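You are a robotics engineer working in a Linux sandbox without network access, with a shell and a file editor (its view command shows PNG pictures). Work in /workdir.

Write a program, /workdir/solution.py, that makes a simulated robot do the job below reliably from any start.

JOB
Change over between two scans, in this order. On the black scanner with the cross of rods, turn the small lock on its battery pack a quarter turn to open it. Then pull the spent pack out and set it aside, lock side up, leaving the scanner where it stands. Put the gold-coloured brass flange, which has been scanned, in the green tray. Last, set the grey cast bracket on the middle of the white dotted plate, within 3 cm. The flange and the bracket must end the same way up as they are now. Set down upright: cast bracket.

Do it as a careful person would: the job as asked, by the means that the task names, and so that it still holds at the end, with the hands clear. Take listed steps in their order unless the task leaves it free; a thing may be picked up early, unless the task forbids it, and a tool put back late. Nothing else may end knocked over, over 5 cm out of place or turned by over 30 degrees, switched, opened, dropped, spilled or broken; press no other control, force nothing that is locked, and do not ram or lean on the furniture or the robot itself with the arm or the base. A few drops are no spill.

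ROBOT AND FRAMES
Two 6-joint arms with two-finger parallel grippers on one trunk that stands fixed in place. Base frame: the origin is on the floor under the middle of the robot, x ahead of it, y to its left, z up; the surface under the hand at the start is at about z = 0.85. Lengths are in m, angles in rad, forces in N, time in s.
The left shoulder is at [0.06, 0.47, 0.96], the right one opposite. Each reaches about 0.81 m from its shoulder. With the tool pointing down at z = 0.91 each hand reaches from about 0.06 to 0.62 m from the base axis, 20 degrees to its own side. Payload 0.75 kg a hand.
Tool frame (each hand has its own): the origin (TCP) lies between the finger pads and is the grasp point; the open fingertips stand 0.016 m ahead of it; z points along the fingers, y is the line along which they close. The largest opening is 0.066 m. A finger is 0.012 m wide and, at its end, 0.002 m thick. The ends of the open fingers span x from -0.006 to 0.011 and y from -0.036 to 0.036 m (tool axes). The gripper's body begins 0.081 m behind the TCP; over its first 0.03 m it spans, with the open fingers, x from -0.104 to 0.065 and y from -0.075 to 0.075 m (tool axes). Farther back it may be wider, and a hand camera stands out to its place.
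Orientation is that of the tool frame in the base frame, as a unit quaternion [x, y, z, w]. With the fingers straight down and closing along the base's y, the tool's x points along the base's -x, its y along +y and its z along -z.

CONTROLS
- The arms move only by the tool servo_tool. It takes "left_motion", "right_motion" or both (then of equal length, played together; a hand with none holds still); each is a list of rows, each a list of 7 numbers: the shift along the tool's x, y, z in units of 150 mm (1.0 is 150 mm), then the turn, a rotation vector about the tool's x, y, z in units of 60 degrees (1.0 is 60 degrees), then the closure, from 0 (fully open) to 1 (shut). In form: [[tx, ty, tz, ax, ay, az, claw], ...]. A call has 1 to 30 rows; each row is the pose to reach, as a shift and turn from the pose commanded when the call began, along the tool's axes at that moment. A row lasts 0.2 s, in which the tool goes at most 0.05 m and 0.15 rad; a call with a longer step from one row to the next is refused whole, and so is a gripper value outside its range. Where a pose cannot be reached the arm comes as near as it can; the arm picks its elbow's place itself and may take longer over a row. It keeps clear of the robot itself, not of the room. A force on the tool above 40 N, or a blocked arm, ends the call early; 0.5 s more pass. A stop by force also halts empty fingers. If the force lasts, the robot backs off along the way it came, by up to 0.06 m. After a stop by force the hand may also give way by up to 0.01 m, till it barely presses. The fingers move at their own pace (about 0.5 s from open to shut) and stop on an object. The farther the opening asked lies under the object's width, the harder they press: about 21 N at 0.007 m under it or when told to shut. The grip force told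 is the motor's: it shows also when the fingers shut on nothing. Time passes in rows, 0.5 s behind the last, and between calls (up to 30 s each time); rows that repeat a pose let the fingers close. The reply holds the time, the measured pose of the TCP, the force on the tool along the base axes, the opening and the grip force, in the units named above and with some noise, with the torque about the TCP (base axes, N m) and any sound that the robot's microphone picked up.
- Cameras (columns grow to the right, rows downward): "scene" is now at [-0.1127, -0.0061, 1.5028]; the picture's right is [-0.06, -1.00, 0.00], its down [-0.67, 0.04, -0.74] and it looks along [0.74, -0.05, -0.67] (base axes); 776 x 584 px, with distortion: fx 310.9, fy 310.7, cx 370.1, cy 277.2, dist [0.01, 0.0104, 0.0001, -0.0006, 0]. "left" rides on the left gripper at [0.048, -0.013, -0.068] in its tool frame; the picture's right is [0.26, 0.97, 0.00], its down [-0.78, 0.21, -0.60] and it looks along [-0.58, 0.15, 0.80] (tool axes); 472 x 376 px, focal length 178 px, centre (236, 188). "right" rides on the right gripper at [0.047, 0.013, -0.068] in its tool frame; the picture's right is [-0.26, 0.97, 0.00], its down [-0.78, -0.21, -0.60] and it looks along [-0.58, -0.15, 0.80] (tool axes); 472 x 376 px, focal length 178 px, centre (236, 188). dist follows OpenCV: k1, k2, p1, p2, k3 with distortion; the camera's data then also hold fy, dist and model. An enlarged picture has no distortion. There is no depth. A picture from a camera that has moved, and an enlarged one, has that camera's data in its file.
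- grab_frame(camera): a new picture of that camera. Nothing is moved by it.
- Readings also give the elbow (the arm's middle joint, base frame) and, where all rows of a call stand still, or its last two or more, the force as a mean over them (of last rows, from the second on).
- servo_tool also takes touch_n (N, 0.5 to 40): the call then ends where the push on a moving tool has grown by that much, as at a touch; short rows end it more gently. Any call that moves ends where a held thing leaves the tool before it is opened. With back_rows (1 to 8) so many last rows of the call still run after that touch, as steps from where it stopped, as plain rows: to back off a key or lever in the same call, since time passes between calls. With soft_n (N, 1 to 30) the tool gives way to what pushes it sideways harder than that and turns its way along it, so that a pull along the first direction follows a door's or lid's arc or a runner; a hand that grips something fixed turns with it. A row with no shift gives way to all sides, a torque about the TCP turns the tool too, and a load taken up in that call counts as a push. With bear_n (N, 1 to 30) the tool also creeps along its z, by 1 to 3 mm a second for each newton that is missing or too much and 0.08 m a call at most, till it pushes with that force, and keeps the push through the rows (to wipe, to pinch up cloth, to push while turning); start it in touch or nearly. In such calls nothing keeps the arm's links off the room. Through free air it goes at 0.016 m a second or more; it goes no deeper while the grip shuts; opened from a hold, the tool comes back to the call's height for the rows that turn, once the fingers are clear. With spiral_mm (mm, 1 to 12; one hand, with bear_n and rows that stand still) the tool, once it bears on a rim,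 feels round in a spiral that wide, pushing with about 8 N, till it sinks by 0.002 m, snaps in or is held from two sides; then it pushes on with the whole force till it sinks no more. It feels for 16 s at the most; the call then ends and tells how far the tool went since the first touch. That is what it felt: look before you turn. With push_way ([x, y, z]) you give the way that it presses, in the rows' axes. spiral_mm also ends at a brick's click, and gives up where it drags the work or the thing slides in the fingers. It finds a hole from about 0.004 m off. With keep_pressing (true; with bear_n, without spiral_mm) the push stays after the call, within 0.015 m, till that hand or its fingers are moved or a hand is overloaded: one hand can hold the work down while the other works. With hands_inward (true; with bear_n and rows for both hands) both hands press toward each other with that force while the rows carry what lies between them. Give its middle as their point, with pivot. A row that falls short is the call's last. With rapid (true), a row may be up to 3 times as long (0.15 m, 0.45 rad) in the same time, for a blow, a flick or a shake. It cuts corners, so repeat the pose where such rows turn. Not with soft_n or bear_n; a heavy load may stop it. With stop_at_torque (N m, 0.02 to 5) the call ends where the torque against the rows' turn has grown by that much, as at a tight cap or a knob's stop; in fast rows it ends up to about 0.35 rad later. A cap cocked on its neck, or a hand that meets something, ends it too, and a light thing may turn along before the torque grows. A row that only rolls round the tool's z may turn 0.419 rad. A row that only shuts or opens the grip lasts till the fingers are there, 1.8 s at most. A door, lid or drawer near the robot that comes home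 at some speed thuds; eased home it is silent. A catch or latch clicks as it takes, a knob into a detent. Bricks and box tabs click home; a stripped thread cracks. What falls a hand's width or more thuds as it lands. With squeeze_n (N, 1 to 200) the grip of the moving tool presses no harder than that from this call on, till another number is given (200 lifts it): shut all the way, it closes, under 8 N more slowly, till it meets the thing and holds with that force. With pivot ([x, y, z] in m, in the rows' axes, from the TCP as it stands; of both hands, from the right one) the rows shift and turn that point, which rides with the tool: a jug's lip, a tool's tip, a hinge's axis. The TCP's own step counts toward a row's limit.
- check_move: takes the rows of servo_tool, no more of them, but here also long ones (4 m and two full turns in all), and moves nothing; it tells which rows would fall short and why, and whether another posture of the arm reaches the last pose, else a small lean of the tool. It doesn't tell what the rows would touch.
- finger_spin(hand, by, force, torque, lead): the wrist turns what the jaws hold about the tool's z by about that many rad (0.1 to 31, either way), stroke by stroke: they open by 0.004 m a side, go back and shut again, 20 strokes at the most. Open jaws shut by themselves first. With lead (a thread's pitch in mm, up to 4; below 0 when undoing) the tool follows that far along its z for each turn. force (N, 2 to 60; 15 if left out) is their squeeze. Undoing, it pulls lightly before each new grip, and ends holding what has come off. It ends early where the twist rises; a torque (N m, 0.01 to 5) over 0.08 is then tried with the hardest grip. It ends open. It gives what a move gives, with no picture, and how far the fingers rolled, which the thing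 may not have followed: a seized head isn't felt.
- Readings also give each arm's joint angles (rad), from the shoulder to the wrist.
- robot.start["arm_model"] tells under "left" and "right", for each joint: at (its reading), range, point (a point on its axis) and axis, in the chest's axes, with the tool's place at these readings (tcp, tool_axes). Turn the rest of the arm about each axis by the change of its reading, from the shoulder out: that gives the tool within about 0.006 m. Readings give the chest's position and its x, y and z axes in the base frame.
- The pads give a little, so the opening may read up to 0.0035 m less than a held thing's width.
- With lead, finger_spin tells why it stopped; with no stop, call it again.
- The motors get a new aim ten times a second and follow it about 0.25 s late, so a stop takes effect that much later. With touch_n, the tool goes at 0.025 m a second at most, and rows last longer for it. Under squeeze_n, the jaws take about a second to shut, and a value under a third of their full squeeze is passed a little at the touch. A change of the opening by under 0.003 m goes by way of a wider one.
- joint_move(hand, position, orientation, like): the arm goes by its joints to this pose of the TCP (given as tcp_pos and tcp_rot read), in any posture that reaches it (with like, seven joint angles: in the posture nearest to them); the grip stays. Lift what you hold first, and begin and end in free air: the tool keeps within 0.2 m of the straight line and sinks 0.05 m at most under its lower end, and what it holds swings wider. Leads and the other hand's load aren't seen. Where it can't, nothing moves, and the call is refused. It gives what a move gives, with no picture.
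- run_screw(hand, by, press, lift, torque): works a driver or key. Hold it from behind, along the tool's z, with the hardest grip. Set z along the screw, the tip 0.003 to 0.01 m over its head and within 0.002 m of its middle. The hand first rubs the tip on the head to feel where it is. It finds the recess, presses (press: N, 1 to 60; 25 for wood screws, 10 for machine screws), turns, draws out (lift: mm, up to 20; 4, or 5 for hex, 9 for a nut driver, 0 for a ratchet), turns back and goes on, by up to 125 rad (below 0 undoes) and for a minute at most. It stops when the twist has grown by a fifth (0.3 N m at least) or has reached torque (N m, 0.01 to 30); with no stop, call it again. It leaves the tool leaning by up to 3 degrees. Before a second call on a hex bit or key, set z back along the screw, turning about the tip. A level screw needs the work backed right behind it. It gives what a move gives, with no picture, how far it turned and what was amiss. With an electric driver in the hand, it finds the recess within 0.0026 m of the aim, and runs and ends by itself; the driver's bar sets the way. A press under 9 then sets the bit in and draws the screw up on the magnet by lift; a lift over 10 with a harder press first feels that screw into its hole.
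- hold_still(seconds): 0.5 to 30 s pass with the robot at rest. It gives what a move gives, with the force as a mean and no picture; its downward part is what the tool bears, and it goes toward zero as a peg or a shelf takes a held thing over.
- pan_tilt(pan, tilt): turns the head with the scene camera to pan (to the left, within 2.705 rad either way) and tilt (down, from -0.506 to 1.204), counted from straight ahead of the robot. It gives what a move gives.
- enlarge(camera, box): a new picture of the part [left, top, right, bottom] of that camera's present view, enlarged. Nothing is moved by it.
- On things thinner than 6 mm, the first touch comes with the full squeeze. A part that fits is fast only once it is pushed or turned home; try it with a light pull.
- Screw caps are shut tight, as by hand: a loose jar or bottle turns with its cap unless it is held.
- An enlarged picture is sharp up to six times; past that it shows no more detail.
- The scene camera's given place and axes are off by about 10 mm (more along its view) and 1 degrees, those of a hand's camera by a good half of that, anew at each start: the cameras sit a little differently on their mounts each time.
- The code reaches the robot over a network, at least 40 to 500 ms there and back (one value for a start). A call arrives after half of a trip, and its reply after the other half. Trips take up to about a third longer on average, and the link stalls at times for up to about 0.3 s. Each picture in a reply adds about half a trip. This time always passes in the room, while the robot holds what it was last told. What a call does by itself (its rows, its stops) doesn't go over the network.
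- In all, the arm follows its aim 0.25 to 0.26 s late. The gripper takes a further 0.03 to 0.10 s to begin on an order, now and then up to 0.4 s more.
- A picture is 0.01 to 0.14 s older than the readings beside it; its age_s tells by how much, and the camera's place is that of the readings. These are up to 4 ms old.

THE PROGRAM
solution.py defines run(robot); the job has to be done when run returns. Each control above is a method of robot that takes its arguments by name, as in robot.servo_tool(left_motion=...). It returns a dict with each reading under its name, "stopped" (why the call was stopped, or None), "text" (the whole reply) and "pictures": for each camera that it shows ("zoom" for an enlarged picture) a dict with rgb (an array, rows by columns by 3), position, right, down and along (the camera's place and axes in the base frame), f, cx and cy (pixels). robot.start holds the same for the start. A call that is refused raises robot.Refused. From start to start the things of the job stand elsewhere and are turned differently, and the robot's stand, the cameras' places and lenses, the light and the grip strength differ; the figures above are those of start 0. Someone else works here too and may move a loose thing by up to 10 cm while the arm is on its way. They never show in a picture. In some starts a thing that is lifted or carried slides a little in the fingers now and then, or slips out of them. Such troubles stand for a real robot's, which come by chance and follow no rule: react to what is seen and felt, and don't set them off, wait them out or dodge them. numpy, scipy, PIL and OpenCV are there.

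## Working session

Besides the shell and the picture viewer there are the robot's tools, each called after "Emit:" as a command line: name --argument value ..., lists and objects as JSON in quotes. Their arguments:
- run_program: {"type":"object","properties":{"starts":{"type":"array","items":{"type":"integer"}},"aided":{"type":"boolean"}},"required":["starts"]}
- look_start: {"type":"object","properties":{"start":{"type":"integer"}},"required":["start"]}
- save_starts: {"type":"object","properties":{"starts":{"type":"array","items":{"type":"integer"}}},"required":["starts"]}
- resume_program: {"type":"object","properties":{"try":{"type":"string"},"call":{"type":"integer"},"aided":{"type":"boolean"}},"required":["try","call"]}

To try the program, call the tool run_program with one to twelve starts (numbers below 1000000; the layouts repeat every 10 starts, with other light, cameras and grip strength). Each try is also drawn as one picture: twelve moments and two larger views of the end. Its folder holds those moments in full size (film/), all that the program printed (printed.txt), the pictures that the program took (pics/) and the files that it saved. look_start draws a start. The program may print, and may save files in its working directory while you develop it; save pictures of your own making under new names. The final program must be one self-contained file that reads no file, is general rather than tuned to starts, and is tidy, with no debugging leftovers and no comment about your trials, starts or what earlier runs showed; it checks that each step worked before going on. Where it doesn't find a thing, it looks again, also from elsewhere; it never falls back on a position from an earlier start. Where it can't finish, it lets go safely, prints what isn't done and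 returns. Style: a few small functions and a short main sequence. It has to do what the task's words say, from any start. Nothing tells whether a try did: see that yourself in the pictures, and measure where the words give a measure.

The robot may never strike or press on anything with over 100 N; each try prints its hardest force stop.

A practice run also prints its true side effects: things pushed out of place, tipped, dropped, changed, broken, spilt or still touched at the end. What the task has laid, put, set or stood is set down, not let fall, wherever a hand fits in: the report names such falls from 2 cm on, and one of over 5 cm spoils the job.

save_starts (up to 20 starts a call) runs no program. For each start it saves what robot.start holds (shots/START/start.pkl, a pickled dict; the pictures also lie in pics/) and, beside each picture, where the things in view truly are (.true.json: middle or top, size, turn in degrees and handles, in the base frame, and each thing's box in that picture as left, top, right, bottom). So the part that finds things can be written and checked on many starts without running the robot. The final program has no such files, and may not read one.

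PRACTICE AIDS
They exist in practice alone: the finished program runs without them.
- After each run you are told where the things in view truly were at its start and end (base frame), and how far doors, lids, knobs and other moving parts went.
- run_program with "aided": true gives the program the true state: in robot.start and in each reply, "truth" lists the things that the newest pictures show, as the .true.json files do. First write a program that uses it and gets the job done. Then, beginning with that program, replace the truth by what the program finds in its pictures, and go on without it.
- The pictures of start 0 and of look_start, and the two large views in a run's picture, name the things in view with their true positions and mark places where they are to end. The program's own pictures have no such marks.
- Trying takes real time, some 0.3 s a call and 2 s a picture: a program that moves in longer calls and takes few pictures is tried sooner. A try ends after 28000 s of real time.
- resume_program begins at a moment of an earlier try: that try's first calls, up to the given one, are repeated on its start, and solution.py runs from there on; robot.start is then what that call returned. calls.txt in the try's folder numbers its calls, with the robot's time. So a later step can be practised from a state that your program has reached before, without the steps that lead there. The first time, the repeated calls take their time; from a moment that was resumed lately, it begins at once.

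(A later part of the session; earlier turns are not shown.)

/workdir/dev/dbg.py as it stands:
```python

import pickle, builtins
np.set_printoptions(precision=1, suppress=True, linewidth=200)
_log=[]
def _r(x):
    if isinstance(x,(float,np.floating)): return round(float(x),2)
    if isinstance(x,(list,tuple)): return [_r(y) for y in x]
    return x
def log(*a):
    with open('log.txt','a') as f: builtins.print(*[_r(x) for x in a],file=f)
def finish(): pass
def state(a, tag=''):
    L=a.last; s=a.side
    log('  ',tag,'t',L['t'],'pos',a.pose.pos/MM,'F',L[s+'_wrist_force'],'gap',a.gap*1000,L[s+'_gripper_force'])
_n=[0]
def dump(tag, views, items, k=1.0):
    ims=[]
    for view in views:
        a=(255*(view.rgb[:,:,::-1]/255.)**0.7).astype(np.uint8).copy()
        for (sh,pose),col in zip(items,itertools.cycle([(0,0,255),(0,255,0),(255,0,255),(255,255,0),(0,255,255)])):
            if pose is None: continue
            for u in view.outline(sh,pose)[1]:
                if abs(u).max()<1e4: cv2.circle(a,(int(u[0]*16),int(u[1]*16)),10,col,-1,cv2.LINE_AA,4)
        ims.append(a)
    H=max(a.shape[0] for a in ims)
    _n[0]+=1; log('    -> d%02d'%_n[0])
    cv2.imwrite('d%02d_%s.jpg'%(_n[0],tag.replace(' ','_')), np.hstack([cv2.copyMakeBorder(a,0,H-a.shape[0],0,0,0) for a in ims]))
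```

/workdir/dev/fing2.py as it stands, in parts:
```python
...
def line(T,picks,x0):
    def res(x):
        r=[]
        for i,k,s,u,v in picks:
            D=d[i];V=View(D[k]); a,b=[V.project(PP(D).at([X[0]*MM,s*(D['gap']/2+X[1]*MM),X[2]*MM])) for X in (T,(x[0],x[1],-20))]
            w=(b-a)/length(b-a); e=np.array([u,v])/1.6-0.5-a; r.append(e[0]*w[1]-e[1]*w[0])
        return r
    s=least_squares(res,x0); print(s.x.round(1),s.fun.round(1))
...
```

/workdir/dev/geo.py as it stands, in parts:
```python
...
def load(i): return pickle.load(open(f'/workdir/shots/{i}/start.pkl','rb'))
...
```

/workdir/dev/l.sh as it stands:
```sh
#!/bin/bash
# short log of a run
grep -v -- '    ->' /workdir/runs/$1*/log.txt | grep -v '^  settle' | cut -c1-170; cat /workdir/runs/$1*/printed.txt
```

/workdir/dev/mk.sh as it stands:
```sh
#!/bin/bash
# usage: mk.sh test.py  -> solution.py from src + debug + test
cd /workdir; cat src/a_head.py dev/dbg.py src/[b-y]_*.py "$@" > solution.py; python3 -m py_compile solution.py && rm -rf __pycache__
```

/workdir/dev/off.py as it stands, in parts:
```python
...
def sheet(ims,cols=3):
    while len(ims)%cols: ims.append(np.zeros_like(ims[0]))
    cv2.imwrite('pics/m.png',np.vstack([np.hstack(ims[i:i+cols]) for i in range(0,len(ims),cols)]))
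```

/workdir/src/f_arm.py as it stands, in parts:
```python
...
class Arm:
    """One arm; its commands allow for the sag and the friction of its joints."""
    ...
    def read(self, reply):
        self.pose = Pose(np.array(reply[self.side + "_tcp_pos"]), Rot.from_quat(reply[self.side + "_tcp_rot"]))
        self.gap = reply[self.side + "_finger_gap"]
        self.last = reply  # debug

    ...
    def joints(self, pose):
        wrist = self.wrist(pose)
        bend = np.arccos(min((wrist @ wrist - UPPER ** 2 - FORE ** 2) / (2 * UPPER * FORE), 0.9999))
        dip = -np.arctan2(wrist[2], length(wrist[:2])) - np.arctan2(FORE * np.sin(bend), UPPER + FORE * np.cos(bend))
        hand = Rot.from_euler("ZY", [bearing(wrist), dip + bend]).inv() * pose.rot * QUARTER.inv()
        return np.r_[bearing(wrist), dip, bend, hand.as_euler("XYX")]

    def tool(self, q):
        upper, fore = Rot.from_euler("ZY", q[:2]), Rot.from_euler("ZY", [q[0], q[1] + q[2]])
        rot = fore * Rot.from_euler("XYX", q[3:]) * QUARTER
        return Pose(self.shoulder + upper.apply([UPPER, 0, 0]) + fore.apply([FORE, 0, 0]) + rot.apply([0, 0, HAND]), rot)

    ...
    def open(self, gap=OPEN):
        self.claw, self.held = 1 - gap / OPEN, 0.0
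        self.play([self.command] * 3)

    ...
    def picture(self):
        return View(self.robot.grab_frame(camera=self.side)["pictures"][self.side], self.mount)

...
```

View /workdir/runs/019_start55/film.png

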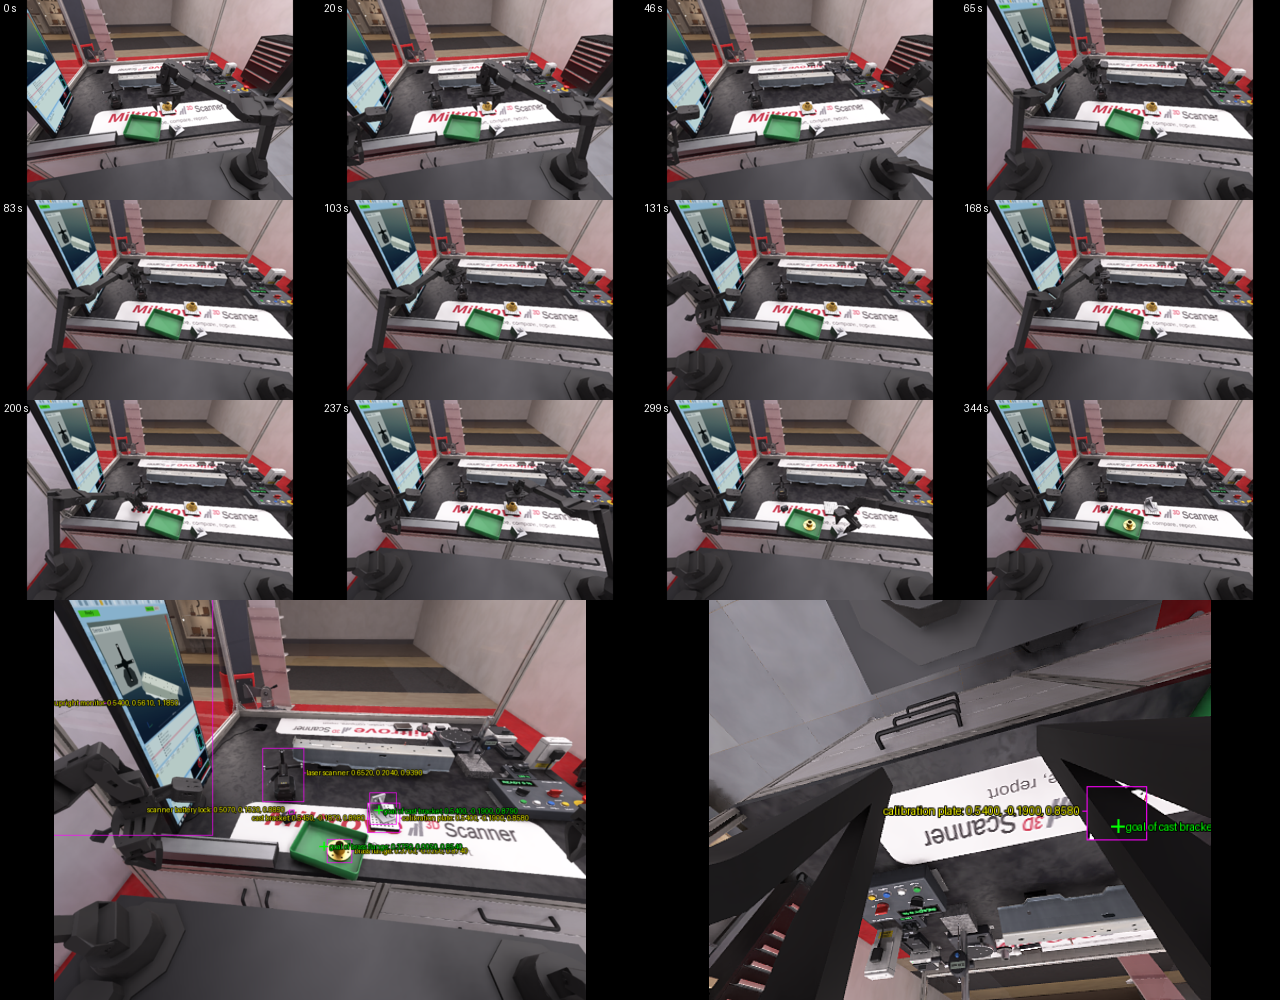

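Emit:
run_program --starts '[60,61,62,63,64,66,67,68,69]'

```text
start 60: the program ran to its end; ended at 387 s after 190 calls; force stops 0; side effects: none; picture: runs/020_start60/film.png
truly, at the start (base frame, m): scanner battery lock middle [0.692, 0.276, 0.992], turned to 0.0 degrees (shut 0.0, open 90.0); laser scanner middle [0.652, 0.279, 0.939], turned -94.0 degrees; brass flange middle [0.54, -0.09, 0.886], turned 0.0 degrees; pass tray top [0.395, 0.114, 0.854], turned 167.0 degrees; cast bracket middle [0.376, -0.219, 0.882], turned 174.0 degrees; calibration plate middle [0.54, -0.09, 0.858], turned 0.0 degrees; parts tray middle [0.395, 0.114, 0.872], turned 167.0 degrees; battery pack middle [0.703, 0.275, 0.971], turned -94.0 degrees
truly, at the end (base frame, m): scanner battery lock middle [0.505, 0.266, 0.885], turned to 90.0 degrees (shut 0.0, open 90.0); laser scanner middle [0.653, 0.279, 0.939], turned -95.0 degrees; brass flange middle [0.383, 0.098, 0.874], turned 37.0 degrees; pass tray top [0.395, 0.114, 0.854], turned 167.0 degrees; cast bracket middle [0.531, -0.084, 0.898], turned 41.0 degrees; calibration plate middle [0.54, -0.09, 0.858], turned 0.0 degrees; parts tray middle [0.395, 0.114, 0.872], turned 167.0 degrees; battery pack middle [0.515, 0.261, 0.865], turned -118.0 degrees; upright monitor middle [0.54, 0.661, 1.185], turned 0.0 degrees
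truly, parts that move: scanner battery lock turns from 0 (shut) to 90 (open) degrees: 0 at the start, 0 to 90 on the way, 90 at the end; scan button slides from 0 (shut) to 3 (open) mm: -0 at the start, -0 to -0 on the way, -0 at the end; clear button slides from 0 (shut) to 3 (open) mm: -0 at the start, -0 to -0 on the way, -0 at the end; print button slides from 0 (shut) to 3 (open) mm: -0 at the start, -0 to -0 on the way, -0 at the end; mode dial turns from -55 (shut) to 55 (open) degrees: -55 at the start, -55 to -55 on the way, -55 at the end; light button slides from 0 (shut) to 3 (open) mm: -0 at the start, -0 to -0 on the way, -0 at the end; cell top drawer slides from 0 (shut) to 400 (open) mm: 0 at the start, 0 to 0 on the way, 0 at the end
The change-over is done.

start 61: the program ran to its end; ended at 551 s after 205 calls; force stops 0; side effects: none; picture: runs/020_start61/film.png
truly, at the start (base frame, m): scanner battery lock middle [0.604, 0.372, 0.992], turned to 0.0 degrees (shut 0.0, open 90.0); laser scanner middle [0.6, 0.332, 0.939], turned -6.0 degrees; brass flange middle [0.54, -0.09, 0.886], turned 0.0 degrees; pass tray top [0.383, 0.128, 0.854], turned 9.0 degrees; cast bracket middle [0.33, -0.141, 0.882], turned -63.0 degrees; calibration plate middle [0.54, -0.09, 0.858], turned 0.0 degrees; upright monitor middle [0.54, 0.661, 1.185], turned 0.0 degrees; parts tray middle [0.383, 0.128, 0.872], turned 9.0 degrees
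truly, at the end (base frame, m): scanner battery lock middle [0.602, 0.373, 0.992], turned to 90.0 degrees (shut 0.0, open 90.0); laser scanner middle [0.599, 0.334, 0.939], turned -4.0 degrees; brass flange middle [0.54, -0.09, 0.886], turned 0.0 degrees; pass tray top [0.383, 0.128, 0.854], turned 9.0 degrees; cast bracket middle [0.33, -0.141, 0.882], turned -63.0 degrees; calibration plate middle [0.54, -0.09, 0.858], turned 0.0 degrees; parts tray middle [0.383, 0.128, 0.872], turned 9.0 degrees
truly, parts that move: scanner battery lock turns from 0 (shut) to 90 (open) degrees: 0 at the start, 0 to 90 on the way, 90 at the end; clear button slides from 0 (shut) to 3 (open) mm: -0 at the start, -0 to -0 on the way, -0 at the end; mode dial turns from -55 (shut) to 55 (open) degrees: -55 at the start, -55 to -55 on the way, -55 at the end; scan button slides from 0 (shut) to 3 (open) mm: -0 at the start, -0 to -0 on the way, -0 at the end; print button slides from 0 (shut) to 3 (open) mm: -0 at the start, -0 to -0 on the way, -0 at the end; light button slides from 0 (shut) to 3 (open) mm: -0 at the start, -0 to -0 on the way, -0 at the end
Stopped, as the battery pack doesn't stay where it belongs. Not done: setting the pack aside, putting the flange in the tray, setting the bracket on the plate.

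start 62: the program ran to its end; ended at 355 s after 165 calls; force stops 0; side effects: none; picture: runs/020_start62/film.png
truly, at the start (base frame, m): scanner battery lock middle [0.614, 0.343, 0.992], turned to 0.0 degrees (shut 0.0, open 90.0); laser scanner middle [0.653, 0.334, 0.939], turned 78.0 degrees; brass flange middle [0.54, -0.19, 0.886], turned 0.0 degrees; pass tray top [0.418, 0.056, 0.854], turned 5.0 degrees; cast bracket middle [0.365, -0.224, 0.882], turned 61.0 degrees; calibration plate middle [0.54, -0.19, 0.858], turned 0.0 degrees; upright monitor middle [0.54, 0.561, 1.185], turned 0.0 degrees; parts tray middle [0.418, 0.056, 0.872], turned 5.0 degrees
truly, at the end (base frame, m): scanner battery lock middle [0.506, 0.288, 0.885], turned to 86.8 degrees (shut 0.0, open 90.0); laser scanner middle [0.651, 0.339, 0.939], turned 84.0 degrees; brass flange middle [0.399, 0.058, 0.874], turned 15.0 degrees; cast bracket middle [0.537, -0.188, 0.898], turned 33.0 degrees; calibration plate middle [0.54, -0.19, 0.858], turned 0.0 degrees; upright monitor middle [0.54, 0.561, 1.185], turned 0.0 degrees; battery pack middle [0.496, 0.292, 0.865], turned 68.0 degrees
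truly, parts that move: scanner battery lock turns from 0 (shut) to 90 (open) degrees: 0 at the start, 0 to 86.8 on the way, 86.8 at the end; scan button slides from 0 (shut) to 3 (open) mm: -0 at the start, -0 to -0 on the way, -0 at the end; clear button slides from 0 (shut) to 3 (open) mm: -0 at the start, -0 to -0 on the way, -0 at the end; cell top drawer slides from 0 (shut) to 400 (open) mm: 0 at the start, 0 to 0 on the way, 0 at the end
The change-over is done.

start 63: the simulator could not run this start; take another

start 64: the program ran to its end; ended at 405 s after 201 calls; force stops 0; side effects: none; picture: runs/020_start64/film.png
truly, at the start (base frame, m): scanner battery lock middle [0.589, 0.229, 0.992], turned to 0.0 degrees (shut 0.0, open 90.0); laser scanner middle [0.611, 0.196, 0.939], turned 33.0 degrees; brass flange middle [0.54, -0.19, 0.886], turned 0.0 degrees; pass tray top [0.366, -0.058, 0.854], turned -97.0 degrees; cast bracket middle [0.356, -0.239, 0.882], turned -91.0 degrees; calibration plate middle [0.54, -0.19, 0.858], turned 0.0 degrees; parts tray middle [0.366, -0.058, 0.872], turned -97.0 degrees; upright monitor middle [0.537, 0.565, 1.185], turned -6.0 degrees
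truly, at the end (base frame, m): scanner battery lock middle [0.467, 0.252, 0.885], turned to 84.7 degrees (shut 0.0, open 90.0); laser scanner middle [0.612, 0.202, 0.939], turned 41.0 degrees; brass flange middle [0.365, -0.057, 0.874], turned 34.0 degrees; pass tray top [0.366, -0.058, 0.854], turned -97.0 degrees; cast bracket middle [0.539, -0.184, 0.898], turned 27.0 degrees; calibration plate middle [0.54, -0.19, 0.858], turned 0.0 degrees; battery pack middle [0.456, 0.253, 0.865], turned 82.0 degrees; upright monitor middle [0.537, 0.565, 1.185], turned -6.0 degrees
truly, parts that move: scanner battery lock turns from 0 (shut) to 90 (open) degrees: 0 at the start, 0 to 84.7 on the way, 84.7 at the end; scan button slides from 0 (shut) to 3 (open) mm: -0 at the start, -0 to -0 on the way, -0 at the end; clear button slides from 0 (shut) to 3 (open) mm: -0 at the start, -0 to -0 on the way, -0 at the end; cell top drawer slides from 0 (shut) to 400 (open) mm: 0 at the start, 0 to 0 on the way, 0 at the end
The change-over is done.

start 66: the program ran to its end; ended at 301 s after 132 calls; force stops 3, the hardest at 40 N; side effects: none; picture: runs/020_start66/film.png
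truly, at the start (base frame, m): scanner battery lock middle [0.669, 0.354, 0.992], turned to 0.0 degrees (shut 0.0, open 90.0); laser scanner middle [0.709, 0.354, 0.939], turned 90.0 degrees; brass flange middle [0.59, -0.14, 0.886], turned 0.0 degrees; pass tray top [0.622, 0.075, 0.854], turned 143.0 degrees; cast bracket middle [0.448, -0.246, 0.882], turned 148.0 degrees; calibration plate middle [0.59, -0.14, 0.858], turned 0.0 degrees; upright monitor middle [0.59, 0.611, 1.185], turned 0.0 degrees
truly, at the end (base frame, m): scanner battery lock middle [0.564, 0.284, 0.885], turned to 90.0 degrees (shut 0.0, open 90.0); laser scanner middle [0.702, 0.355, 0.939], turned 88.0 degrees; brass flange middle [0.571, -0.127, 0.886], turned -2.0 degrees; pass tray top [0.622, 0.075, 0.854], turned 143.0 degrees; cast bracket middle [0.448, -0.246, 0.882], turned 148.0 degrees; calibration plate middle [0.59, -0.14, 0.858], turned 0.0 degrees
truly, parts that move: scanner battery lock turns from 0 (shut) to 90 (open) degrees: 0 at the start, 0 to 90 on the way, 90 at the end; scan button slides from 0 (shut) to 3 (open) mm: -0 at the start, -0 to -0 on the way, -0 at the end; clear button slides from 0 (shut) to 3 (open) mm: -0 at the start, -0 to -0 on the way, -0 at the end
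Stopped, as the right arm is held up. Not done: putting the flange in the tray, setting the bracket on the plate.

start 67: the program ran to its end; ended at 397 s after 193 calls; force stops 0; side effects: none; picture: runs/020_start67/film.png
truly, at the start (base frame, m): scanner battery lock middle [0.712, 0.226, 0.992], turned to 0.0 degrees (shut 0.0, open 90.0); laser scanner middle [0.752, 0.229, 0.939], turned 95.0 degrees; brass flange middle [0.54, -0.29, 0.886], turned 0.0 degrees; pass tray top [0.525, -0.045, 0.854], turned -34.0 degrees; cast bracket middle [0.339, -0.253, 0.882], turned 84.0 degrees; calibration plate middle [0.54, -0.29, 0.858], turned 0.0 degrees; upright monitor middle [0.54, 0.463, 1.185], turned -2.0 degrees; parts tray middle [0.525, -0.045, 0.872], turned -34.0 degrees
truly, at the end (base frame, m): scanner battery lock middle [0.624, 0.139, 0.885], turned to 90.0 degrees (shut 0.0, open 90.0); laser scanner middle [0.752, 0.227, 0.939], turned 96.0 degrees; brass flange middle [0.523, -0.031, 0.874], turned 24.0 degrees; pass tray top [0.525, -0.045, 0.854], turned -34.0 degrees; cast bracket middle [0.543, -0.285, 0.898], turned 19.0 degrees; calibration plate middle [0.54, -0.29, 0.858], turned 0.0 degrees; upright monitor middle [0.536, 0.465, 1.185], turned -12.0 degrees
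truly, parts that move: scanner battery lock turns from 0 (shut) to 90 (open) degrees: 0 at the start, 0 to 90 on the way, 90 at the end
The change-over is done.

start 68: the program ran to its end; ended at 387 s after 166 calls; force stops 0; side effects: none; picture: runs/020_start68/film.png
truly, at the start (base frame, m): scanner battery lock middle [0.576, 0.33, 0.992], turned to 0.0 degrees (shut 0.0, open 90.0); laser scanner middle [0.603, 0.3, 0.939], turned 43.0 degrees; brass flange middle [0.54, -0.19, 0.886], turned 0.0 degrees; pass tray top [0.564, 0.017, 0.854], turned -116.0 degrees; cast bracket middle [0.33, -0.32, 0.882], turned 12.0 degrees; calibration plate middle [0.54, -0.19, 0.858], turned 0.0 degrees; upright monitor middle [0.54, 0.561, 1.185], turned 0.0 degrees; parts tray middle [0.564, 0.017, 0.872], turned -116.0 degrees
truly, at the end (base frame, m): scanner battery lock middle [0.462, 0.372, 0.885], turned to 82.0 degrees (shut 0.0, open 90.0); laser scanner middle [0.606, 0.31, 0.939], turned 54.0 degrees; brass flange middle [0.549, -0.012, 0.874], turned 20.0 degrees; pass tray top [0.564, 0.017, 0.854], turned -116.0 degrees; cast bracket middle [0.544, -0.191, 0.898], turned 34.0 degrees; calibration plate middle [0.54, -0.19, 0.858], turned 0.0 degrees; battery pack middle [0.452, 0.371, 0.865], turned 99.0 degrees; upright monitor middle [0.54, 0.561, 1.185], turned 0.0 degrees
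truly, parts that move: scanner battery lock turns from 0 (shut) to 90 (open) degrees: 0 at the start, 0 to 82 on the way, 82 at the end; scan button slides from 0 (shut) to 3 (open) mm: -0 at the start, -0 to -0 on the way, -0 at the end; clear button slides from 0 (shut) to 3 (open) mm: -0 at the start, -0 to -0 on the way, -0 at the end; cell top drawer slides from 0 (shut) to 400 (open) mm: 0 at the start, 0 to 0 on the way, 0 at the end
The change-over is done.

start 69: the program ran to its end; ended at 317 s after 164 calls; force stops 0; side effects: none; picture: runs/020_start69/film.png
truly, at the start (base frame, m): scanner battery lock middle [0.622, 0.292, 0.992], turned to 0.0 degrees (shut 0.0, open 90.0); laser scanner middle [0.661, 0.284, 0.939], turned 79.0 degrees; brass flange middle [0.54, -0.09, 0.886], turned 0.0 degrees; pass tray top [0.414, 0.144, 0.854], turned 41.0 degrees; cast bracket middle [0.425, -0.195, 0.882], turned -2.0 degrees; calibration plate middle [0.54, -0.09, 0.858], turned 0.0 degrees; upright monitor middle [0.54, 0.661, 1.185], turned 0.0 degrees; parts tray middle [0.414, 0.144, 0.872], turned 41.0 degrees
truly, at the end (base frame, m): scanner battery lock middle [0.524, 0.343, 0.885], turned to 90.0 degrees (shut 0.0, open 90.0); laser scanner middle [0.662, 0.284, 0.939], turned 79.0 degrees; brass flange middle [0.398, 0.106, 0.874], turned 65.0 degrees; pass tray top [0.414, 0.144, 0.854], turned 40.0 degrees; cast bracket middle [0.544, -0.087, 0.898], turned 40.0 degrees; calibration plate middle [0.54, -0.09, 0.858], turned 0.0 degrees; parts tray middle [0.414, 0.144, 0.872], turned 40.0 degrees
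truly, parts that move: scanner battery lock turns from 0 (shut) to 90 (open) degrees: 0 at the start, 0 to 90 on the way, 90 at the end; print button slides from 0 (shut) to 3 (open) mm: -0 at the start, -0 to -0 on the way, -0 at the end; mode dial turns from -55 (shut) to 55 (open) degrees: -55 at the start, -55 to -55 on the way, -55 at the end; light button slides from 0 (shut) to 3 (open) mm: -0 at the start, -0 to -0 on the way, -0 at the end; scan button slides from 0 (shut) to 3 (open) mm: -0 at the start, -0 to -0 on the way, -0 at the end; clear button slides from 0 (shut) to 3 (open) mm: -0 at the start, -0 to -0 on the way, -0 at the end; cell top drawer slides from 0 (shut) to 400 (open) mm: 0 at the start, 0 to 0 on the way, 0 at the end
The change-over is done.
```

```bash
cd /workdir; dev/l.sh 020_start61 | head -70; echo; dev/l.sh 020_start66 | sed -n '/flange in the tray/,$p'
```

```text
===== getting ready 0.0 0.0
fingers left 0.69
mount left [ 7.  -3.5  3. ] [-0.1 -0.3 -0.6]
fingers right 0.76
mount right [ 2.9 -4.   6.7] [ 0.2  0.3 -0.2]
===== opening the lock 12.6 34.0
  head scanner 0.77 [ 634.2  374.4 1007.9] -5.9
plan pinch 1.62 [22.0, 0.55, -1] [34.55, 44.17, 30.56]
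  head scanner 0.78 [ 633.6  374.2 1008.3] -5.89
  hand scanner 0.7 [607.1 371.2 986.4] -3.36 lean [ 0.2  0.6 -0. ] off [-26.5  -3.1 -21.8]
  head mount [-1.9 -0.2 -0.7]
plan pinch 0.74 [14.0, -0.22, -1] [36.03, 44.96, 29.8]
  hand scanner 0.68 [606.  371.9 986.4] -3.06 lean [-0.5  0.5  0. ] off [-0.5  0.5  0. ]
  wing 0.57 -0.53
   down t 87.9 pos [ 604.7  371.8 1010.7] F [8.8, -1.8, 6.3] gap 14.7 0.1
   shut t 89.5 pos [ 604.7  371.4 1008.5] F [19.3, -4.2, 11.9] gap 2.7 33.3
   turned t 101.0 pos [ 601.4  376.2 1008.2] F [2.5, -0.3, 8.8] gap 4.2 32.8
  hand scanner 0.61 [602.7 374.2 985.9] -0.79 lean [-1.  -1.2  0. ] off [-3.3  2.3 -0.5]
  wing 0.68 89.62
===== setting the pack aside 106.5 44.4
  head tray 0.62 [395.7 130.7 847.1] 9.37
  head plate 0.53 [553.2 -87.1 846.9] 0.17
  head plate 0.38 [540.5 -87.4 846.6] 0.09
  head plate 0.28 [ 529.1 -102.8  847.8] 89.83
  head flange 0.71 [551.3 -86.7 865.2] 60.37
  head bracket 0.62 [ 349.5 -141.9  841. ] -62.3
  head scanner 0.75 [610.8 377.  980.9] -3.41
plan grip battery pack 4.24 ['left', 15.0, -3.41, 50.0, 32.3, 547.23]
  head scanner 0.76 [611.2 377.1 980.6] -3.43
  hand scanner 0.68 [604.1 373.1 986.3] -1.39 lean [-0.2  0.   0. ] off [-5.9 -5.   6.2]
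  head mount [-1.9 -0.2 -0.7]
plan grip battery pack 4.54 ['left', 18.0, -1.39, 50.0, 31.38, 532.92]
  hand scanner 0.66 [603.5 372.9 986.8] -1.37 lean [-0.2  0.6  0. ] off [-0.6 -0.1  0.4]
SLIPPED battery pack
  head battery pack 0.75 [607.8 375.4 983.1] -3.66
plan grip battery pack 4.57 ['left', 18.0, -3.66, 50.0, 27.71, 534.76]
  head battery pack 0.75 [609.2 376.1 982.1] -3.79
  hand battery pack 0.71 [604.1 373.4 986.6] -1.76 lean [ 0.2  0.2 -0. ] off [-5.7 -3.   4.4]
plan grip battery pack 4.57 ['left', 18.0, -1.76, 50.0, 31.04, 532.71]
  hand battery pack 0.68 [603.3 373.  986.9] -1.48 lean [-0.3  0.5  0. ] off [-0.7 -0.5  0.4]
SLIPPED battery pack
  head battery pack 0.75 [608.1 375.6 982.9] -3.66
plan grip battery pack 4.57 ['left', 18.0, -3.66, 50.0, 27.49, 534.93]
  head battery pack 0.75 [609.3 376.2 982. ] -3.8
  hand battery pack 0.71 [604.  373.5 986.4] -1.47 lean [-0.2  0.1  0. ] off [-5.8 -3.   4.3]
plan grip battery pack 4.57 ['left', 18.0, -1.46, 50.0, 31.0, 532.72]
  hand battery pack 0.67 [603.5 372.9 986.8] -1.45 lean [-0.3  0.4  0. ] off [-0.5 -0.5  0.4]
SLIPPED battery pack
  head battery pack 0.75 [608.1 375.6 982.9] -3.8
plan grip battery pack 4.57 ['left', 18.0, -3.8, 50.0, 27.5, 534.94]
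  head battery pack 0.75 [609.4 376.3 981.9] -3.85
  hand battery pack 0.71 [603.9 373.4 986.4] -1.69 lean [-0.1  0.   0. ] off [-5.9 -3.2  4.5]
plan grip battery pack 4.57 ['left', 18.0, -1.69, 50.0, 31.04, 532.73]
  hand battery pack 0.67 [603.4 372.9 986.7] -1.63 lean [-0.1  0.8  0. ] off [-0.5 -0.5  0.3]
SLIPPED battery pack
  head battery pack 0.75 [607.8 375.4 983.2] -3.75
plan grip battery pack 4.57 ['left', 18.0, -3.75, 50.0, 27.74, 534.75]
  head battery pack 0.75 [609.3 376.2 982.1] -3.86
  hand battery pack 0.71 [604.1 373.2 986.5] -1.58 lean [-0.2  0.1  0. ] off [-5.9 -3.   4.2]
plan grip battery pack 4.57 ['left', 18.0, -1.58, 50.0, 31.15, 532.97]
  hand battery pack 0.67 [603.4 372.9 986.7] -1.53 lean [-0.2  0.3  0. ] off [-0.7 -0.3  0.1]
SLIPPED battery pack
  head battery pack 0.75 [607.9 375.4 983.1] -3.86
plan grip battery pack 4.57 ['left', 18.0, -3.86, 50.0, 27.68, 534.8]
  head battery pack 0.75 [609.3 376.2 982. ] -3.91
  hand battery pack 0.71 [604.1 373.3 986.5] -1.69 lean [-0.2 -0.1  0. ] off [-5.6 -3.1  4.5]
plan grip battery pack 4.57 ['left', 18.0, -1.69, 50.0, 31.16, 533.02]
  hand battery pack 0.68 [603.5 372.6 986.6] -1.57 lean [-0.2  0.3  0. ] off [-0.6 -0.7  0.1]
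SLIPPED battery pack
  head battery pack 0.75 [608.2 375.6 982.8] -3.99

===== putting the flange in the tray 217.0 41.8
  head tray 0.72 [615.2  72.4 856.9] 142.46
  head flange 0.71 [ 575.7 -142.4  877.6] -0.15
plan grip flange 13.11 ['right', 21.0, 39.85, 40.0, 45.77, 556.1]
  head flange 0.67 [ 575.9 -142.5  877.4] -0.13
  hand flange 0.76 [ 588.5 -141.6  866. ] -4.86 lean [-1.2 -1.4  0. ] off [ 12.6   0.9 -11.4]
  head mount [-0.4  0.2 -0.2]
plan grip flange 13.27 ['right', 24.0, 35.13, 40.0, 34.08, 554.21]
  hand flange 0.76 [ 589.6 -138.4  866.8] -4.74 lean [-1.5 -1.4  0. ] off [ 0.1  4.2 -0.1]
   gripped t 255.2 pos [ 588.7 -140.8  898.9] F [-11.4, -8.1, -0.1] gap 39.1 25.4
   lifted t 257.1 pos [ 586.  -142.2  910.2] F [-10.9, -5.5, -12.0] gap 38.7 23.5
carry flange 12.88 [440.  10. 850.] rise 48.33 clear 41.44
STOP stopped in row 8 (right hand): the force on the tool passed its limit at 40 N (the reading [-15.8, -9.4, -6.5] 38.7 [ 570.6 -129.2  918.6] 0.73
STOP stopped in row 6 (right hand): the force on the tool passed its limit at 40 N (the reading [7.5, 5.6, 0.5] 38.7 [ 567.2 -129.9  913.2] 0.74
STOP stopped in row 9 (right hand): the force on the tool passed its limit at 40 N (the reading [-3.5, -2.1, -3.7] 38.7 [ 566.9 -128.   916.9] 0.73
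  lowered [ 3.8  0.9 -7.7] [10.9, 7.0, 0.4]
  lowered [ -0.2   1.2 -12.8] [-3.9, -2.4, -3.3]
  lowered [ -0.2   1.4 -15.7] [-13.1, -9.0, 0.4]
   opened t 277.2 pos [ 570.3 -125.3  908. ] F [2.8, 0.9, -8.2] gap 65.4 0.1
Stopped, as the right arm is held up. Not done: putting the flange in the tray, setting the bracket on the plate.
```

```bash
cd /workdir; for s in 62 64 68 67; do echo "## $s"; dev/l.sh 020_start$s | sed -n '/opening the lock/,/pack aside/p' | grep -v 'head '; done
```

```text
## 62
===== opening the lock 13.4 31.1
plan pinch 1.1 [18.0, -3.85, 1] [46.5, 47.16, 55.57]
  hand scanner 0.67 [612.4 341.8 984.8] 78.86 lean [ 0.5 -0.4  0. ] off [-2.6  8.7 -5.4]
plan pinch 0.96 [18.0, -2.96, 1] [46.53, 47.21, 55.67]
  hand scanner 0.71 [613.  342.4 985.7] 78.71 lean [ 0.2 -0.8  0. ] off [0.2 0.1 0.9]
  wing 0.51 0.77
   down t 86.3 pos [ 610.9  340.5 1007.1] F [9.3, -2.1, 6.5] gap 15.9 0.0
   shut t 87.9 pos [ 609.8  340.3 1006.3] F [-10.1, 1.8, -0.8] gap 4.9 33.0
   turned t 97.1 pos [ 610.5  343.4 1009.5] F [-18.6, 5.9, -9.0] gap 2.9 32.9
  hand scanner 0.69 [613. 343. 986.] 84.41 lean [ 0.1 -0.6  0. ] off [0.1 0.7 0.2]
  wing 0.63 87.01
===== setting the pack aside 103.9 41.2
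## 64
===== opening the lock 11.8 24.0
plan pinch 2.06 [26.0, -15.12, 1] [40.13, 38.49, 42.63]
  hand scanner 0.63 [589.7 226.  986.8] 31.78 lean [ 0.7  1.9 -0. ] off [-12.   10.1 -15.9]
plan pinch 1.31 [20.0, -14.77, 1] [45.37, 43.77, 47.1]
  hand scanner 0.65 [588.3 225.9 988. ] 31.6 lean [ 0.4  1.6 -0. ] off [ 0.5 -0.8  1.5]
  wing 0.54 -0.08
   down t 74.3 pos [ 580.7  225.1 1010.4] F [3.0, -0.9, 6.8] gap 15.5 0.1
   shut t 75.8 pos [ 580.7  225.6 1009.9] F [5.1, -3.2, 10.0] gap 4.3 23.4
   turned t 85.2 pos [ 582.6  226.9 1013.1] F [-3.1, 1.6, 3.5] gap 3.7 23.2
  hand scanner 0.65 [586.9 228.8 988.5] 39.38 lean [-0.3  1.4  0. ] off [-1.7  3.   0.5]
  wing 0.55 85.44
===== setting the pack aside 90.0 33.1
## 68
===== opening the lock 13.8 30.2
plan pinch 0.42 [8.0, -4.99, 1] [45.34, 46.39, 55.42]
  hand scanner 0.72 [575.9 332.  984.6] 42.52 lean [-2.2 -0.3  0. ] off [ 1.4 -0.3  5.4]
plan pinch 0.49 [10.0, -5.27, 1] [47.39, 48.54, 54.17]
  hand scanner 0.73 [576.3 331.  985.6] 42.04 lean [-2.7 -0.3  0. ] off [ 0.3 -0.1  0.3]
  wing 0.56 0.41
   down t 90.8 pos [ 573.   326.7 1005.1] F [9.5, -3.5, 6.9] gap 15.2 0.0
   shut t 92.5 pos [ 572.9  327.6 1005.9] F [-4.8, 0.2, 0.3] gap 4.0 31.2
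   turned t 104.3 pos [ 575.8  330.6 1007.5] F [-5.8, 1.8, -3.1] gap 3.2 30.8
  hand scanner 0.7 [576.6 334.7 985.7] 53.39 lean [-3.   0.9  0. ] off [0.4 3.4 0. ]
  wing 0.56 82.57
===== setting the pack aside 110.5 41.2
## 67
===== opening the lock 12.4 27.9
plan pinch 6.36 [46.0, -10.4, 1] [22.69, 30.03, 32.25]
  hand scanner 0.69 [710.3 225.7 988.6] 92.35 lean [ 0.5 -0.1  0. ] off [-1.2 -3.4  2.4]
plan pinch 6.5 [46.0, -10.53, 1] [22.78, 29.35, 33.26]
  hand scanner 0.66 [711.2 228.4 989.1] 92.39 lean [ 0.2  0.  -0. ] off [0.8 2.4 0.6]
  wing 0.6 0.45
   down t 85.9 pos [ 702.7  227.1 1013.6] F [7.9, -3.6, 7.7] gap 19.2 0.0
   shut t 87.5 pos [ 702.6  227.6 1010.7] F [-4.7, 0.5, 3.3] gap 4.8 25.5
   turned t 96.6 pos [ 702.8  231.4 1015.6] F [-9.9, 3.6, 2.5] gap 2.8 26.5
  hand scanner 0.7 [712.7 226.  989.2] 93.92 lean [ 0.6  0.1 -0. ] off [ 1.5 -2.4  0.1]
  wing 0.77 89.63
===== setting the pack aside 102.8 37.8
```

```bash
cd /workdir; python3 - <<'E'
import json,glob
for n in [4,14,7,5,15,2,12,8,18]:
    for c in ('scene','left'):
        d=json.load(open(f'shots/{n}/pics/000_{c}.true.json'))
        L=d if isinstance(d,list) else d.get('things',d)
        for t in L:
            if 'monitor' in str(t.get('name','')): print(n,c,t)
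E
grep -n -i 'left' runs/020_start61/calls.txt | sed -n 48,62p | cut -c1-250; ls runs/020_start67/film runs/020_start64/film
```

```text
4 scene {'name': 'upright monitor', 'centre': [0.538, 0.564, 1.185], 'size': [0.37, 0.168, 0.671], 'yaw': -4.0, 'tilt': 0, 'foot_top_z': [0.85, 1.521], 'box': [-65, -49, 131, 375]}
4 left {'name': 'upright monitor', 'centre': [0.538, 0.564, 1.185], 'size': [0.37, 0.168, 0.671], 'yaw': -4.0, 'tilt': 0, 'foot_top_z': [0.85, 1.521], 'box': [0, 182, 189, 376]}
14 scene {'name': 'upright monitor', 'centre': [0.539, 0.563, 1.185], 'size': [0.37, 0.168, 0.671], 'yaw': -2.0, 'tilt': 0, 'foot_top_z': [0.85, 1.521], 'box': [-45, -55, 232, 272]}
14 left {'name': 'upright monitor', 'centre': [0.539, 0.563, 1.185], 'size': [0.37, 0.168, 0.671], 'yaw': -2.0, 'tilt': 0, 'foot_top_z': [0.85, 1.521], 'box': [0, 186, 186, 376]}
7 scene {'name': 'upright monitor', 'centre': [0.54, 0.461, 1.185], 'size': [0.37, 0.168, 0.671], 'yaw': 0.0, 'tilt': 0, 'foot_top_z': [0.85, 1.521], 'box': [-57, -43, 141, 415]}
7 left {'name': 'upright monitor', 'centre': [0.54, 0.461, 1.185], 'size': [0.37, 0.168, 0.671], 'yaw': 0.0, 'tilt': 0, 'foot_top_z': [0.85, 1.521], 'box': [0, 117, 157, 262]}
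5 scene {'name': 'upright monitor', 'centre': [0.54, 0.561, 1.185], 'size': [0.37, 0.168, 0.671], 'yaw': 0.0, 'tilt': 0, 'foot_top_z': [0.85, 1.521], 'box': [-57, -44, 181, 289]}
5 left {'name': 'upright monitor', 'centre': [0.54, 0.561, 1.185], 'size': [0.37, 0.168, 0.671], 'yaw': 0.0, 'tilt': 0, 'foot_top_z': [0.85, 1.521], 'box': [0, 53, 155, 301]}
15 scene {'name': 'upright monitor', 'centre': [0.54, 0.561, 1.185], 'size': [0.37, 0.168, 0.671], 'yaw': 0.0, 'tilt': 0, 'foot_top_z': [0.85, 1.521], 'box': [-58, -44, 173, 326]}
15 left {'name': 'upright monitor', 'centre': [0.54, 0.561, 1.185], 'size': [0.37, 0.168, 0.671], 'yaw': 0.0, 'tilt': 0, 'foot_top_z': [0.85, 1.521], 'box': [0, 56, 159, 286]}
2 scene {'name': 'upright monitor', 'centre': [0.54, 0.561, 1.185], 'size': [0.37, 0.168, 0.671], 'yaw': 0.0, 'tilt': 0, 'foot_top_z': [0.85, 1.521], 'box': [-59, -45, 202, 301]}
2 left {'name': 'upright monitor', 'centre': [0.54, 0.561, 1.185], 'size': [0.37, 0.168, 0.671], 'yaw': 0.0, 'tilt': 0, 'foot_top_z': [0.85, 1.521], 'box': [0, 102, 168, 285]}
12 scene {'name': 'upright monitor', 'centre': [0.54, 0.561, 1.185], 'size': [0.37, 0.168, 0.671], 'yaw': 0.0, 'tilt': 0, 'foot_top_z': [0.85, 1.521], 'box': [-56, -43, 132, 347]}
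12 left {'name': 'upright monitor', 'centre': [0.54, 0.561, 1.185], 'size': [0.37, 0.168, 0.671], 'yaw': 0.0, 'tilt': 0, 'foot_top_z': [0.85, 1.521], 'box': [0, 96, 166, 376]}
8 scene {'name': 'upright monitor', 'centre': [0.54, 0.561, 1.185], 'size': [0.37, 0.168, 0.671], 'yaw': 0.0, 'tilt': 0, 'foot_top_z': [0.85, 1.521], 'box': [-57, -8, 190, 388]}
8 left {'name': 'upright monitor', 'centre': [0.54, 0.561, 1.185], 'size': [0.37, 0.168, 0.671], 'yaw': 0.0, 'tilt': 0, 'foot_top_z': [0.85, 1.521], 'box': [0, 79, 162, 175]}
18 scene {'name': 'upright monitor', 'centre': [0.536, 0.561, 1.185], 'size': [0.37, 0.168, 0.671], 'yaw': -8.0, 'tilt': 0, 'foot_top_z': [0.85, 1.521], 'box': [-33, -50, 244, 255]}
18 left {'name': 'upright monitor', 'centre': [0.536, 0.561, 1.185], 'size': [0.37, 0.168, 0.671], 'yaw': -8.0, 'tilt': 0, 'foot_top_z': [0.85, 1.521], 'box': [0, 69, 178, 228]}
runs/020_start64/film:
00_0s.png
01_24s.png
02_53s.png
03_70s.png
04_88s.png
05_120s.png
06_157s.png
07_200s.png
08_239s.png
09_285s.png
10_363s.png
11_405s.png

runs/020_start67/film:
00_0s.png
01_28s.png
02_53s.png
03_75s.png
04_94s.png
05_119s.png
06_159s.png
07_196s.png
08_231s.png
09_277s.png
10_352s.png
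11_397s.png
```

View /workdir/runs/020_start67/film.png

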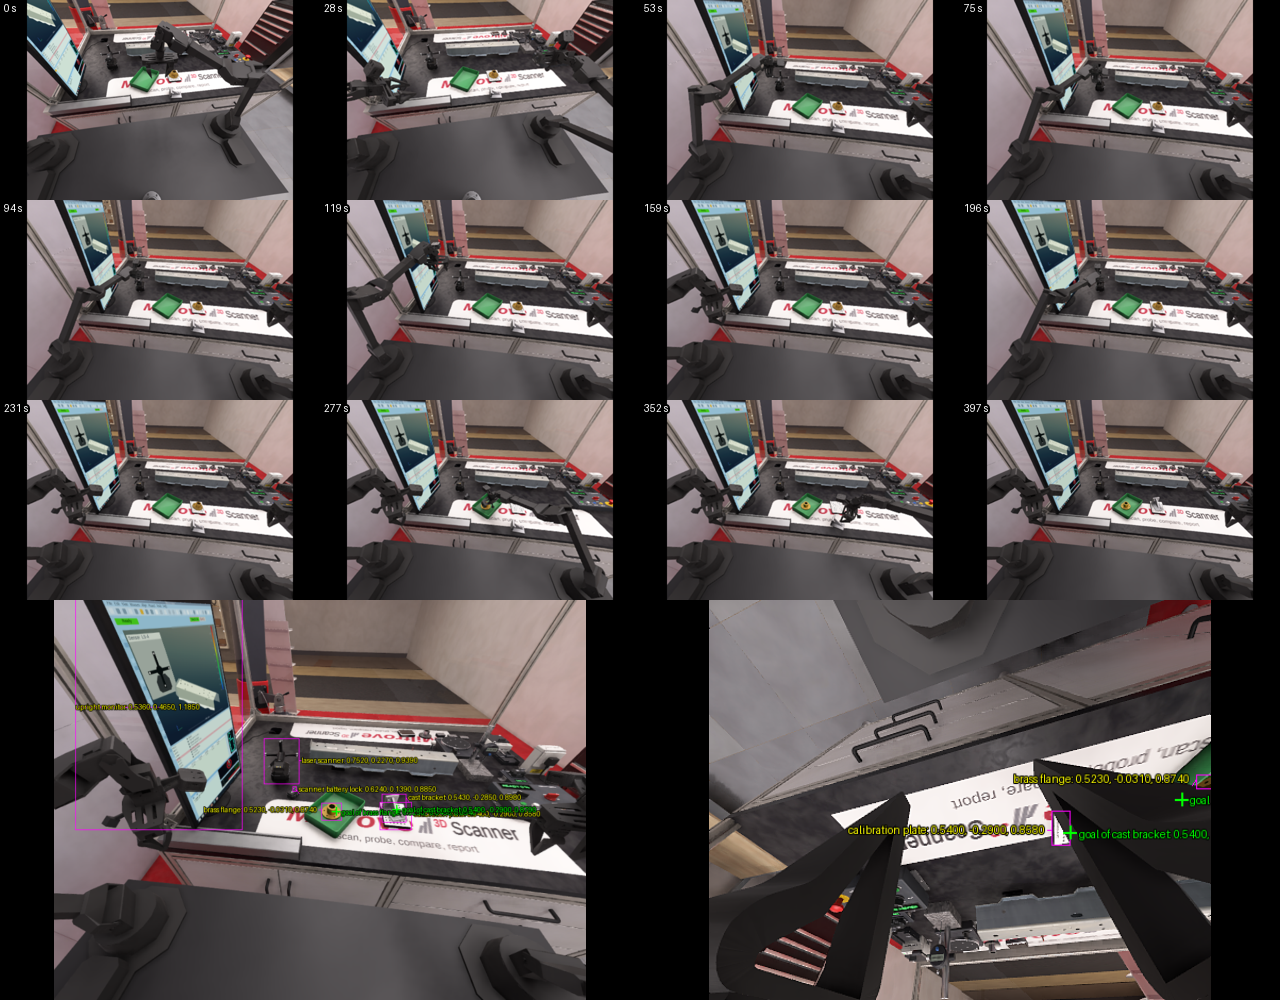

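```bash
cd /workdir; python3 - <<'E'
import cv2,glob,numpy as np
fs=sorted(glob.glob('runs/020_start67/film/*.png'))
ims=[]
for f in fs[2:10]:
    a=cv2.imread(f); print(f,a.shape)
    a=a[0:420,0:330].copy(); cv2.putText(a,f.split('/')[-1],(5,410),0,0.6,(0,255,255),2); 
    for x in (100,200): cv2.line(a,(x,0),(x,420),(0,0,255),1)
    ims.append(a)
cv2.imwrite('pics/m.png',np.vstack([np.hstack(ims[:4]),np.hstack(ims[4:])]))
E
sed -n 1,12p runs/020_start67/calls.txt | cut -c1-200; ls runs/020_start67/pics | grep scene | grep png | tr '\n' ' '
```

```text
runs/020_start67/film/02_53s.png (400, 640, 3)
runs/020_start67/film/03_75s.png (400, 640, 3)
runs/020_start67/film/04_94s.png (400, 640, 3)
runs/020_start67/film/05_119s.png (400, 640, 3)
runs/020_start67/film/06_159s.png (400, 640, 3)
runs/020_start67/film/07_196s.png (400, 640, 3)
runs/020_start67/film/08_231s.png (400, 640, 3)
runs/020_start67/film/09_277s.png (400, 640, 3)
1 2.1 s servo_tool
2 5.0 s servo_tool
3 9.4 s servo_tool
4 12.4 s servo_tool
5 12.7 s grab_frame
6 13.3 s enlarge
7 20.4 s servo_tool
8 21.9 s servo_tool
9 24.9 s servo_tool
10 27.9 s servo_tool
11 28.2 s grab_frame
12 28.8 s enlarge
000_scene.png 024_scene.png 
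```

View /workdir/pics/m.png

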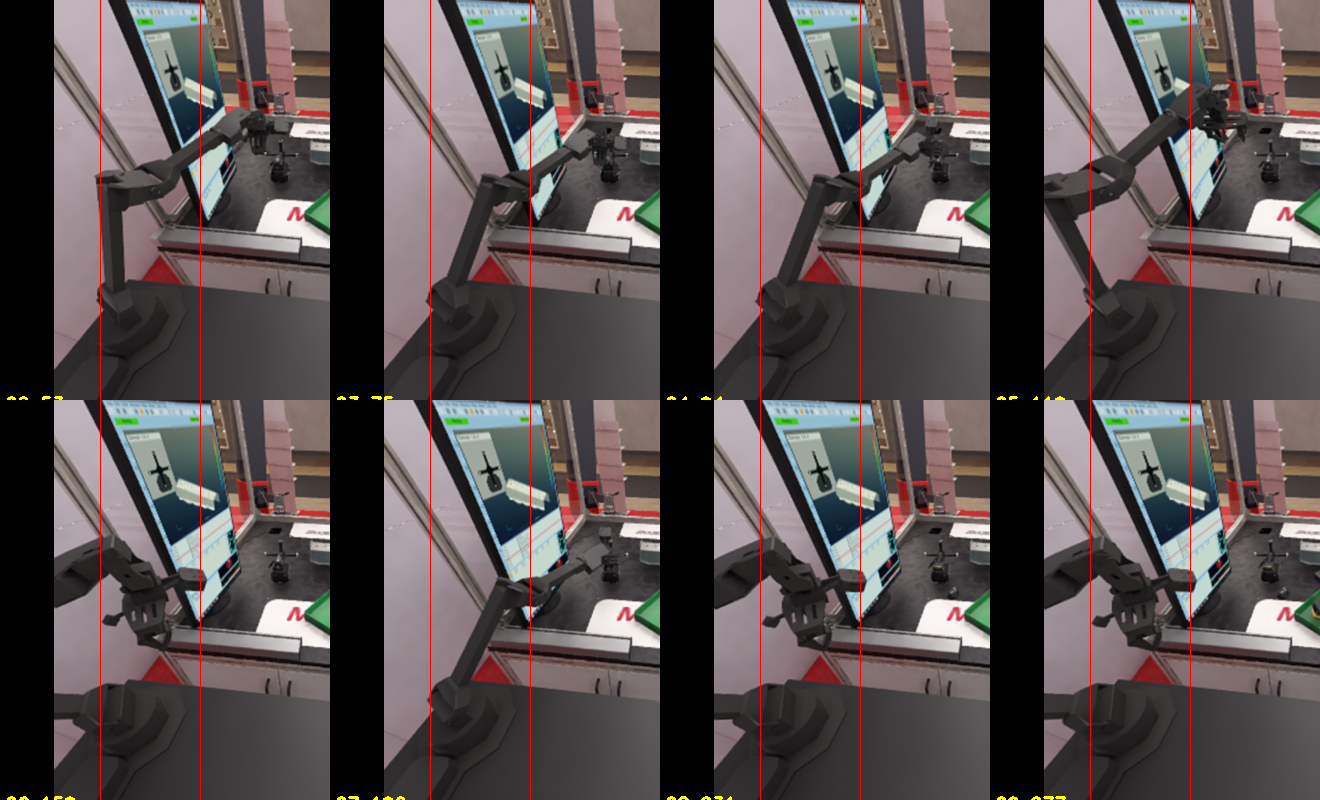

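```bash
cd /workdir; sed -n 62,92p runs/020_start61/calls.txt | tr '\n' ';'; echo; grep -n -B8 -A3 -m1 SLIPPED runs/020_start61/log.txt | cut -c1-150; ls runs/020_start61/film
```

```text
62 146.7 s enlarge;63 147.3 s enlarge;64 148.3 s enlarge;65 149.2 s enlarge;66 149.9 s enlarge;67 157.0 s enlarge;68 163.3 s enlarge;69 164.0 s enlarge;70 173.6 s servo_tool;71 180.5 s servo_tool;72 183.3 s servo_tool;73 183.6 s enlarge;74 184.2 s grab_frame;75 184.8 s enlarge;76 193.4 s servo_tool;77 195.1 s servo_tool;78 196.5 s servo_tool;79 197.0 s grab_frame;80 197.7 s enlarge;81 199.5 s servo_tool;82 201.0 s servo_tool;83 202.7 s servo_tool;84 204.8 s servo_tool;85 211.7 s servo_tool;86 218.6 s servo_tool;87 221.9 s servo_tool;88 224.6 s servo_tool;89 225.0 s enlarge;90 235.2 s servo_tool;91 239.8 s servo_tool;92 240.2 s enlarge;
49-    -> d16
50-  head mount [-1.9 -0.2 -0.7]
51-plan grip battery pack 4.54 ['left', 18.0, -1.39, 50.0, 31.38, 532.92]
52-  settle [-0.9 -0.4  0. ] [0.1 0.2 0.2]
53-  hand scanner 0.66 [603.5 372.9 986.8] -1.37 lean [-0.2  0.6  0. ] off [-0.6 -0.1  0.4]
54-    -> d17
55-  settle [0.9 0.7 0.4] [ 0.  -0.1  0.3]
56-  settle [ 0.5  0.2 -0.7] [-0.4 -0.1 -0.1]
57:SLIPPED battery pack
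58-  head battery pack 0.75 [607.8 375.4 983.1] -3.66
59-    -> d18
60-plan grip battery pack 4.57 ['left', 18.0, -3.66, 50.0, 27.71, 534.76]
00_0s.png
01_34s.png
02_60s.png
03_83s.png
04_108s.png
05_141s.png
06_174s.png
07_219s.png
08_289s.png
09_367s.png
10_464s.png
11_551s.png
```

```bash
cd /workdir; cat > dev/test_g.py <<'E'

def run(robot):
    a=Arm(robot,'left'); state(a,'start')
    a.picture()
    robot.enlarge(camera='left',box=[120,60,360,251])
    robot.enlarge(camera='scene',box=[150,170,350,320])
    a.command=a.tool(a.joints(a.pose)+np.array([0,-0.0,0,0,0,0]))
    a.claw=1.0
    for k in range(3):
        r=robot.servo_tool(left_motion=[[0,0,0,0,0,0,1]]*3); a.read(r); state(a,'shut'); log(r['text'][:300])
    robot.enlarge(camera='left',box=[120,60,360,251])
    robot.enlarge(camera='scene',box=[150,170,350,320])
E
dev/mk.sh dev/test_g.py
```

```text
(no output)
```

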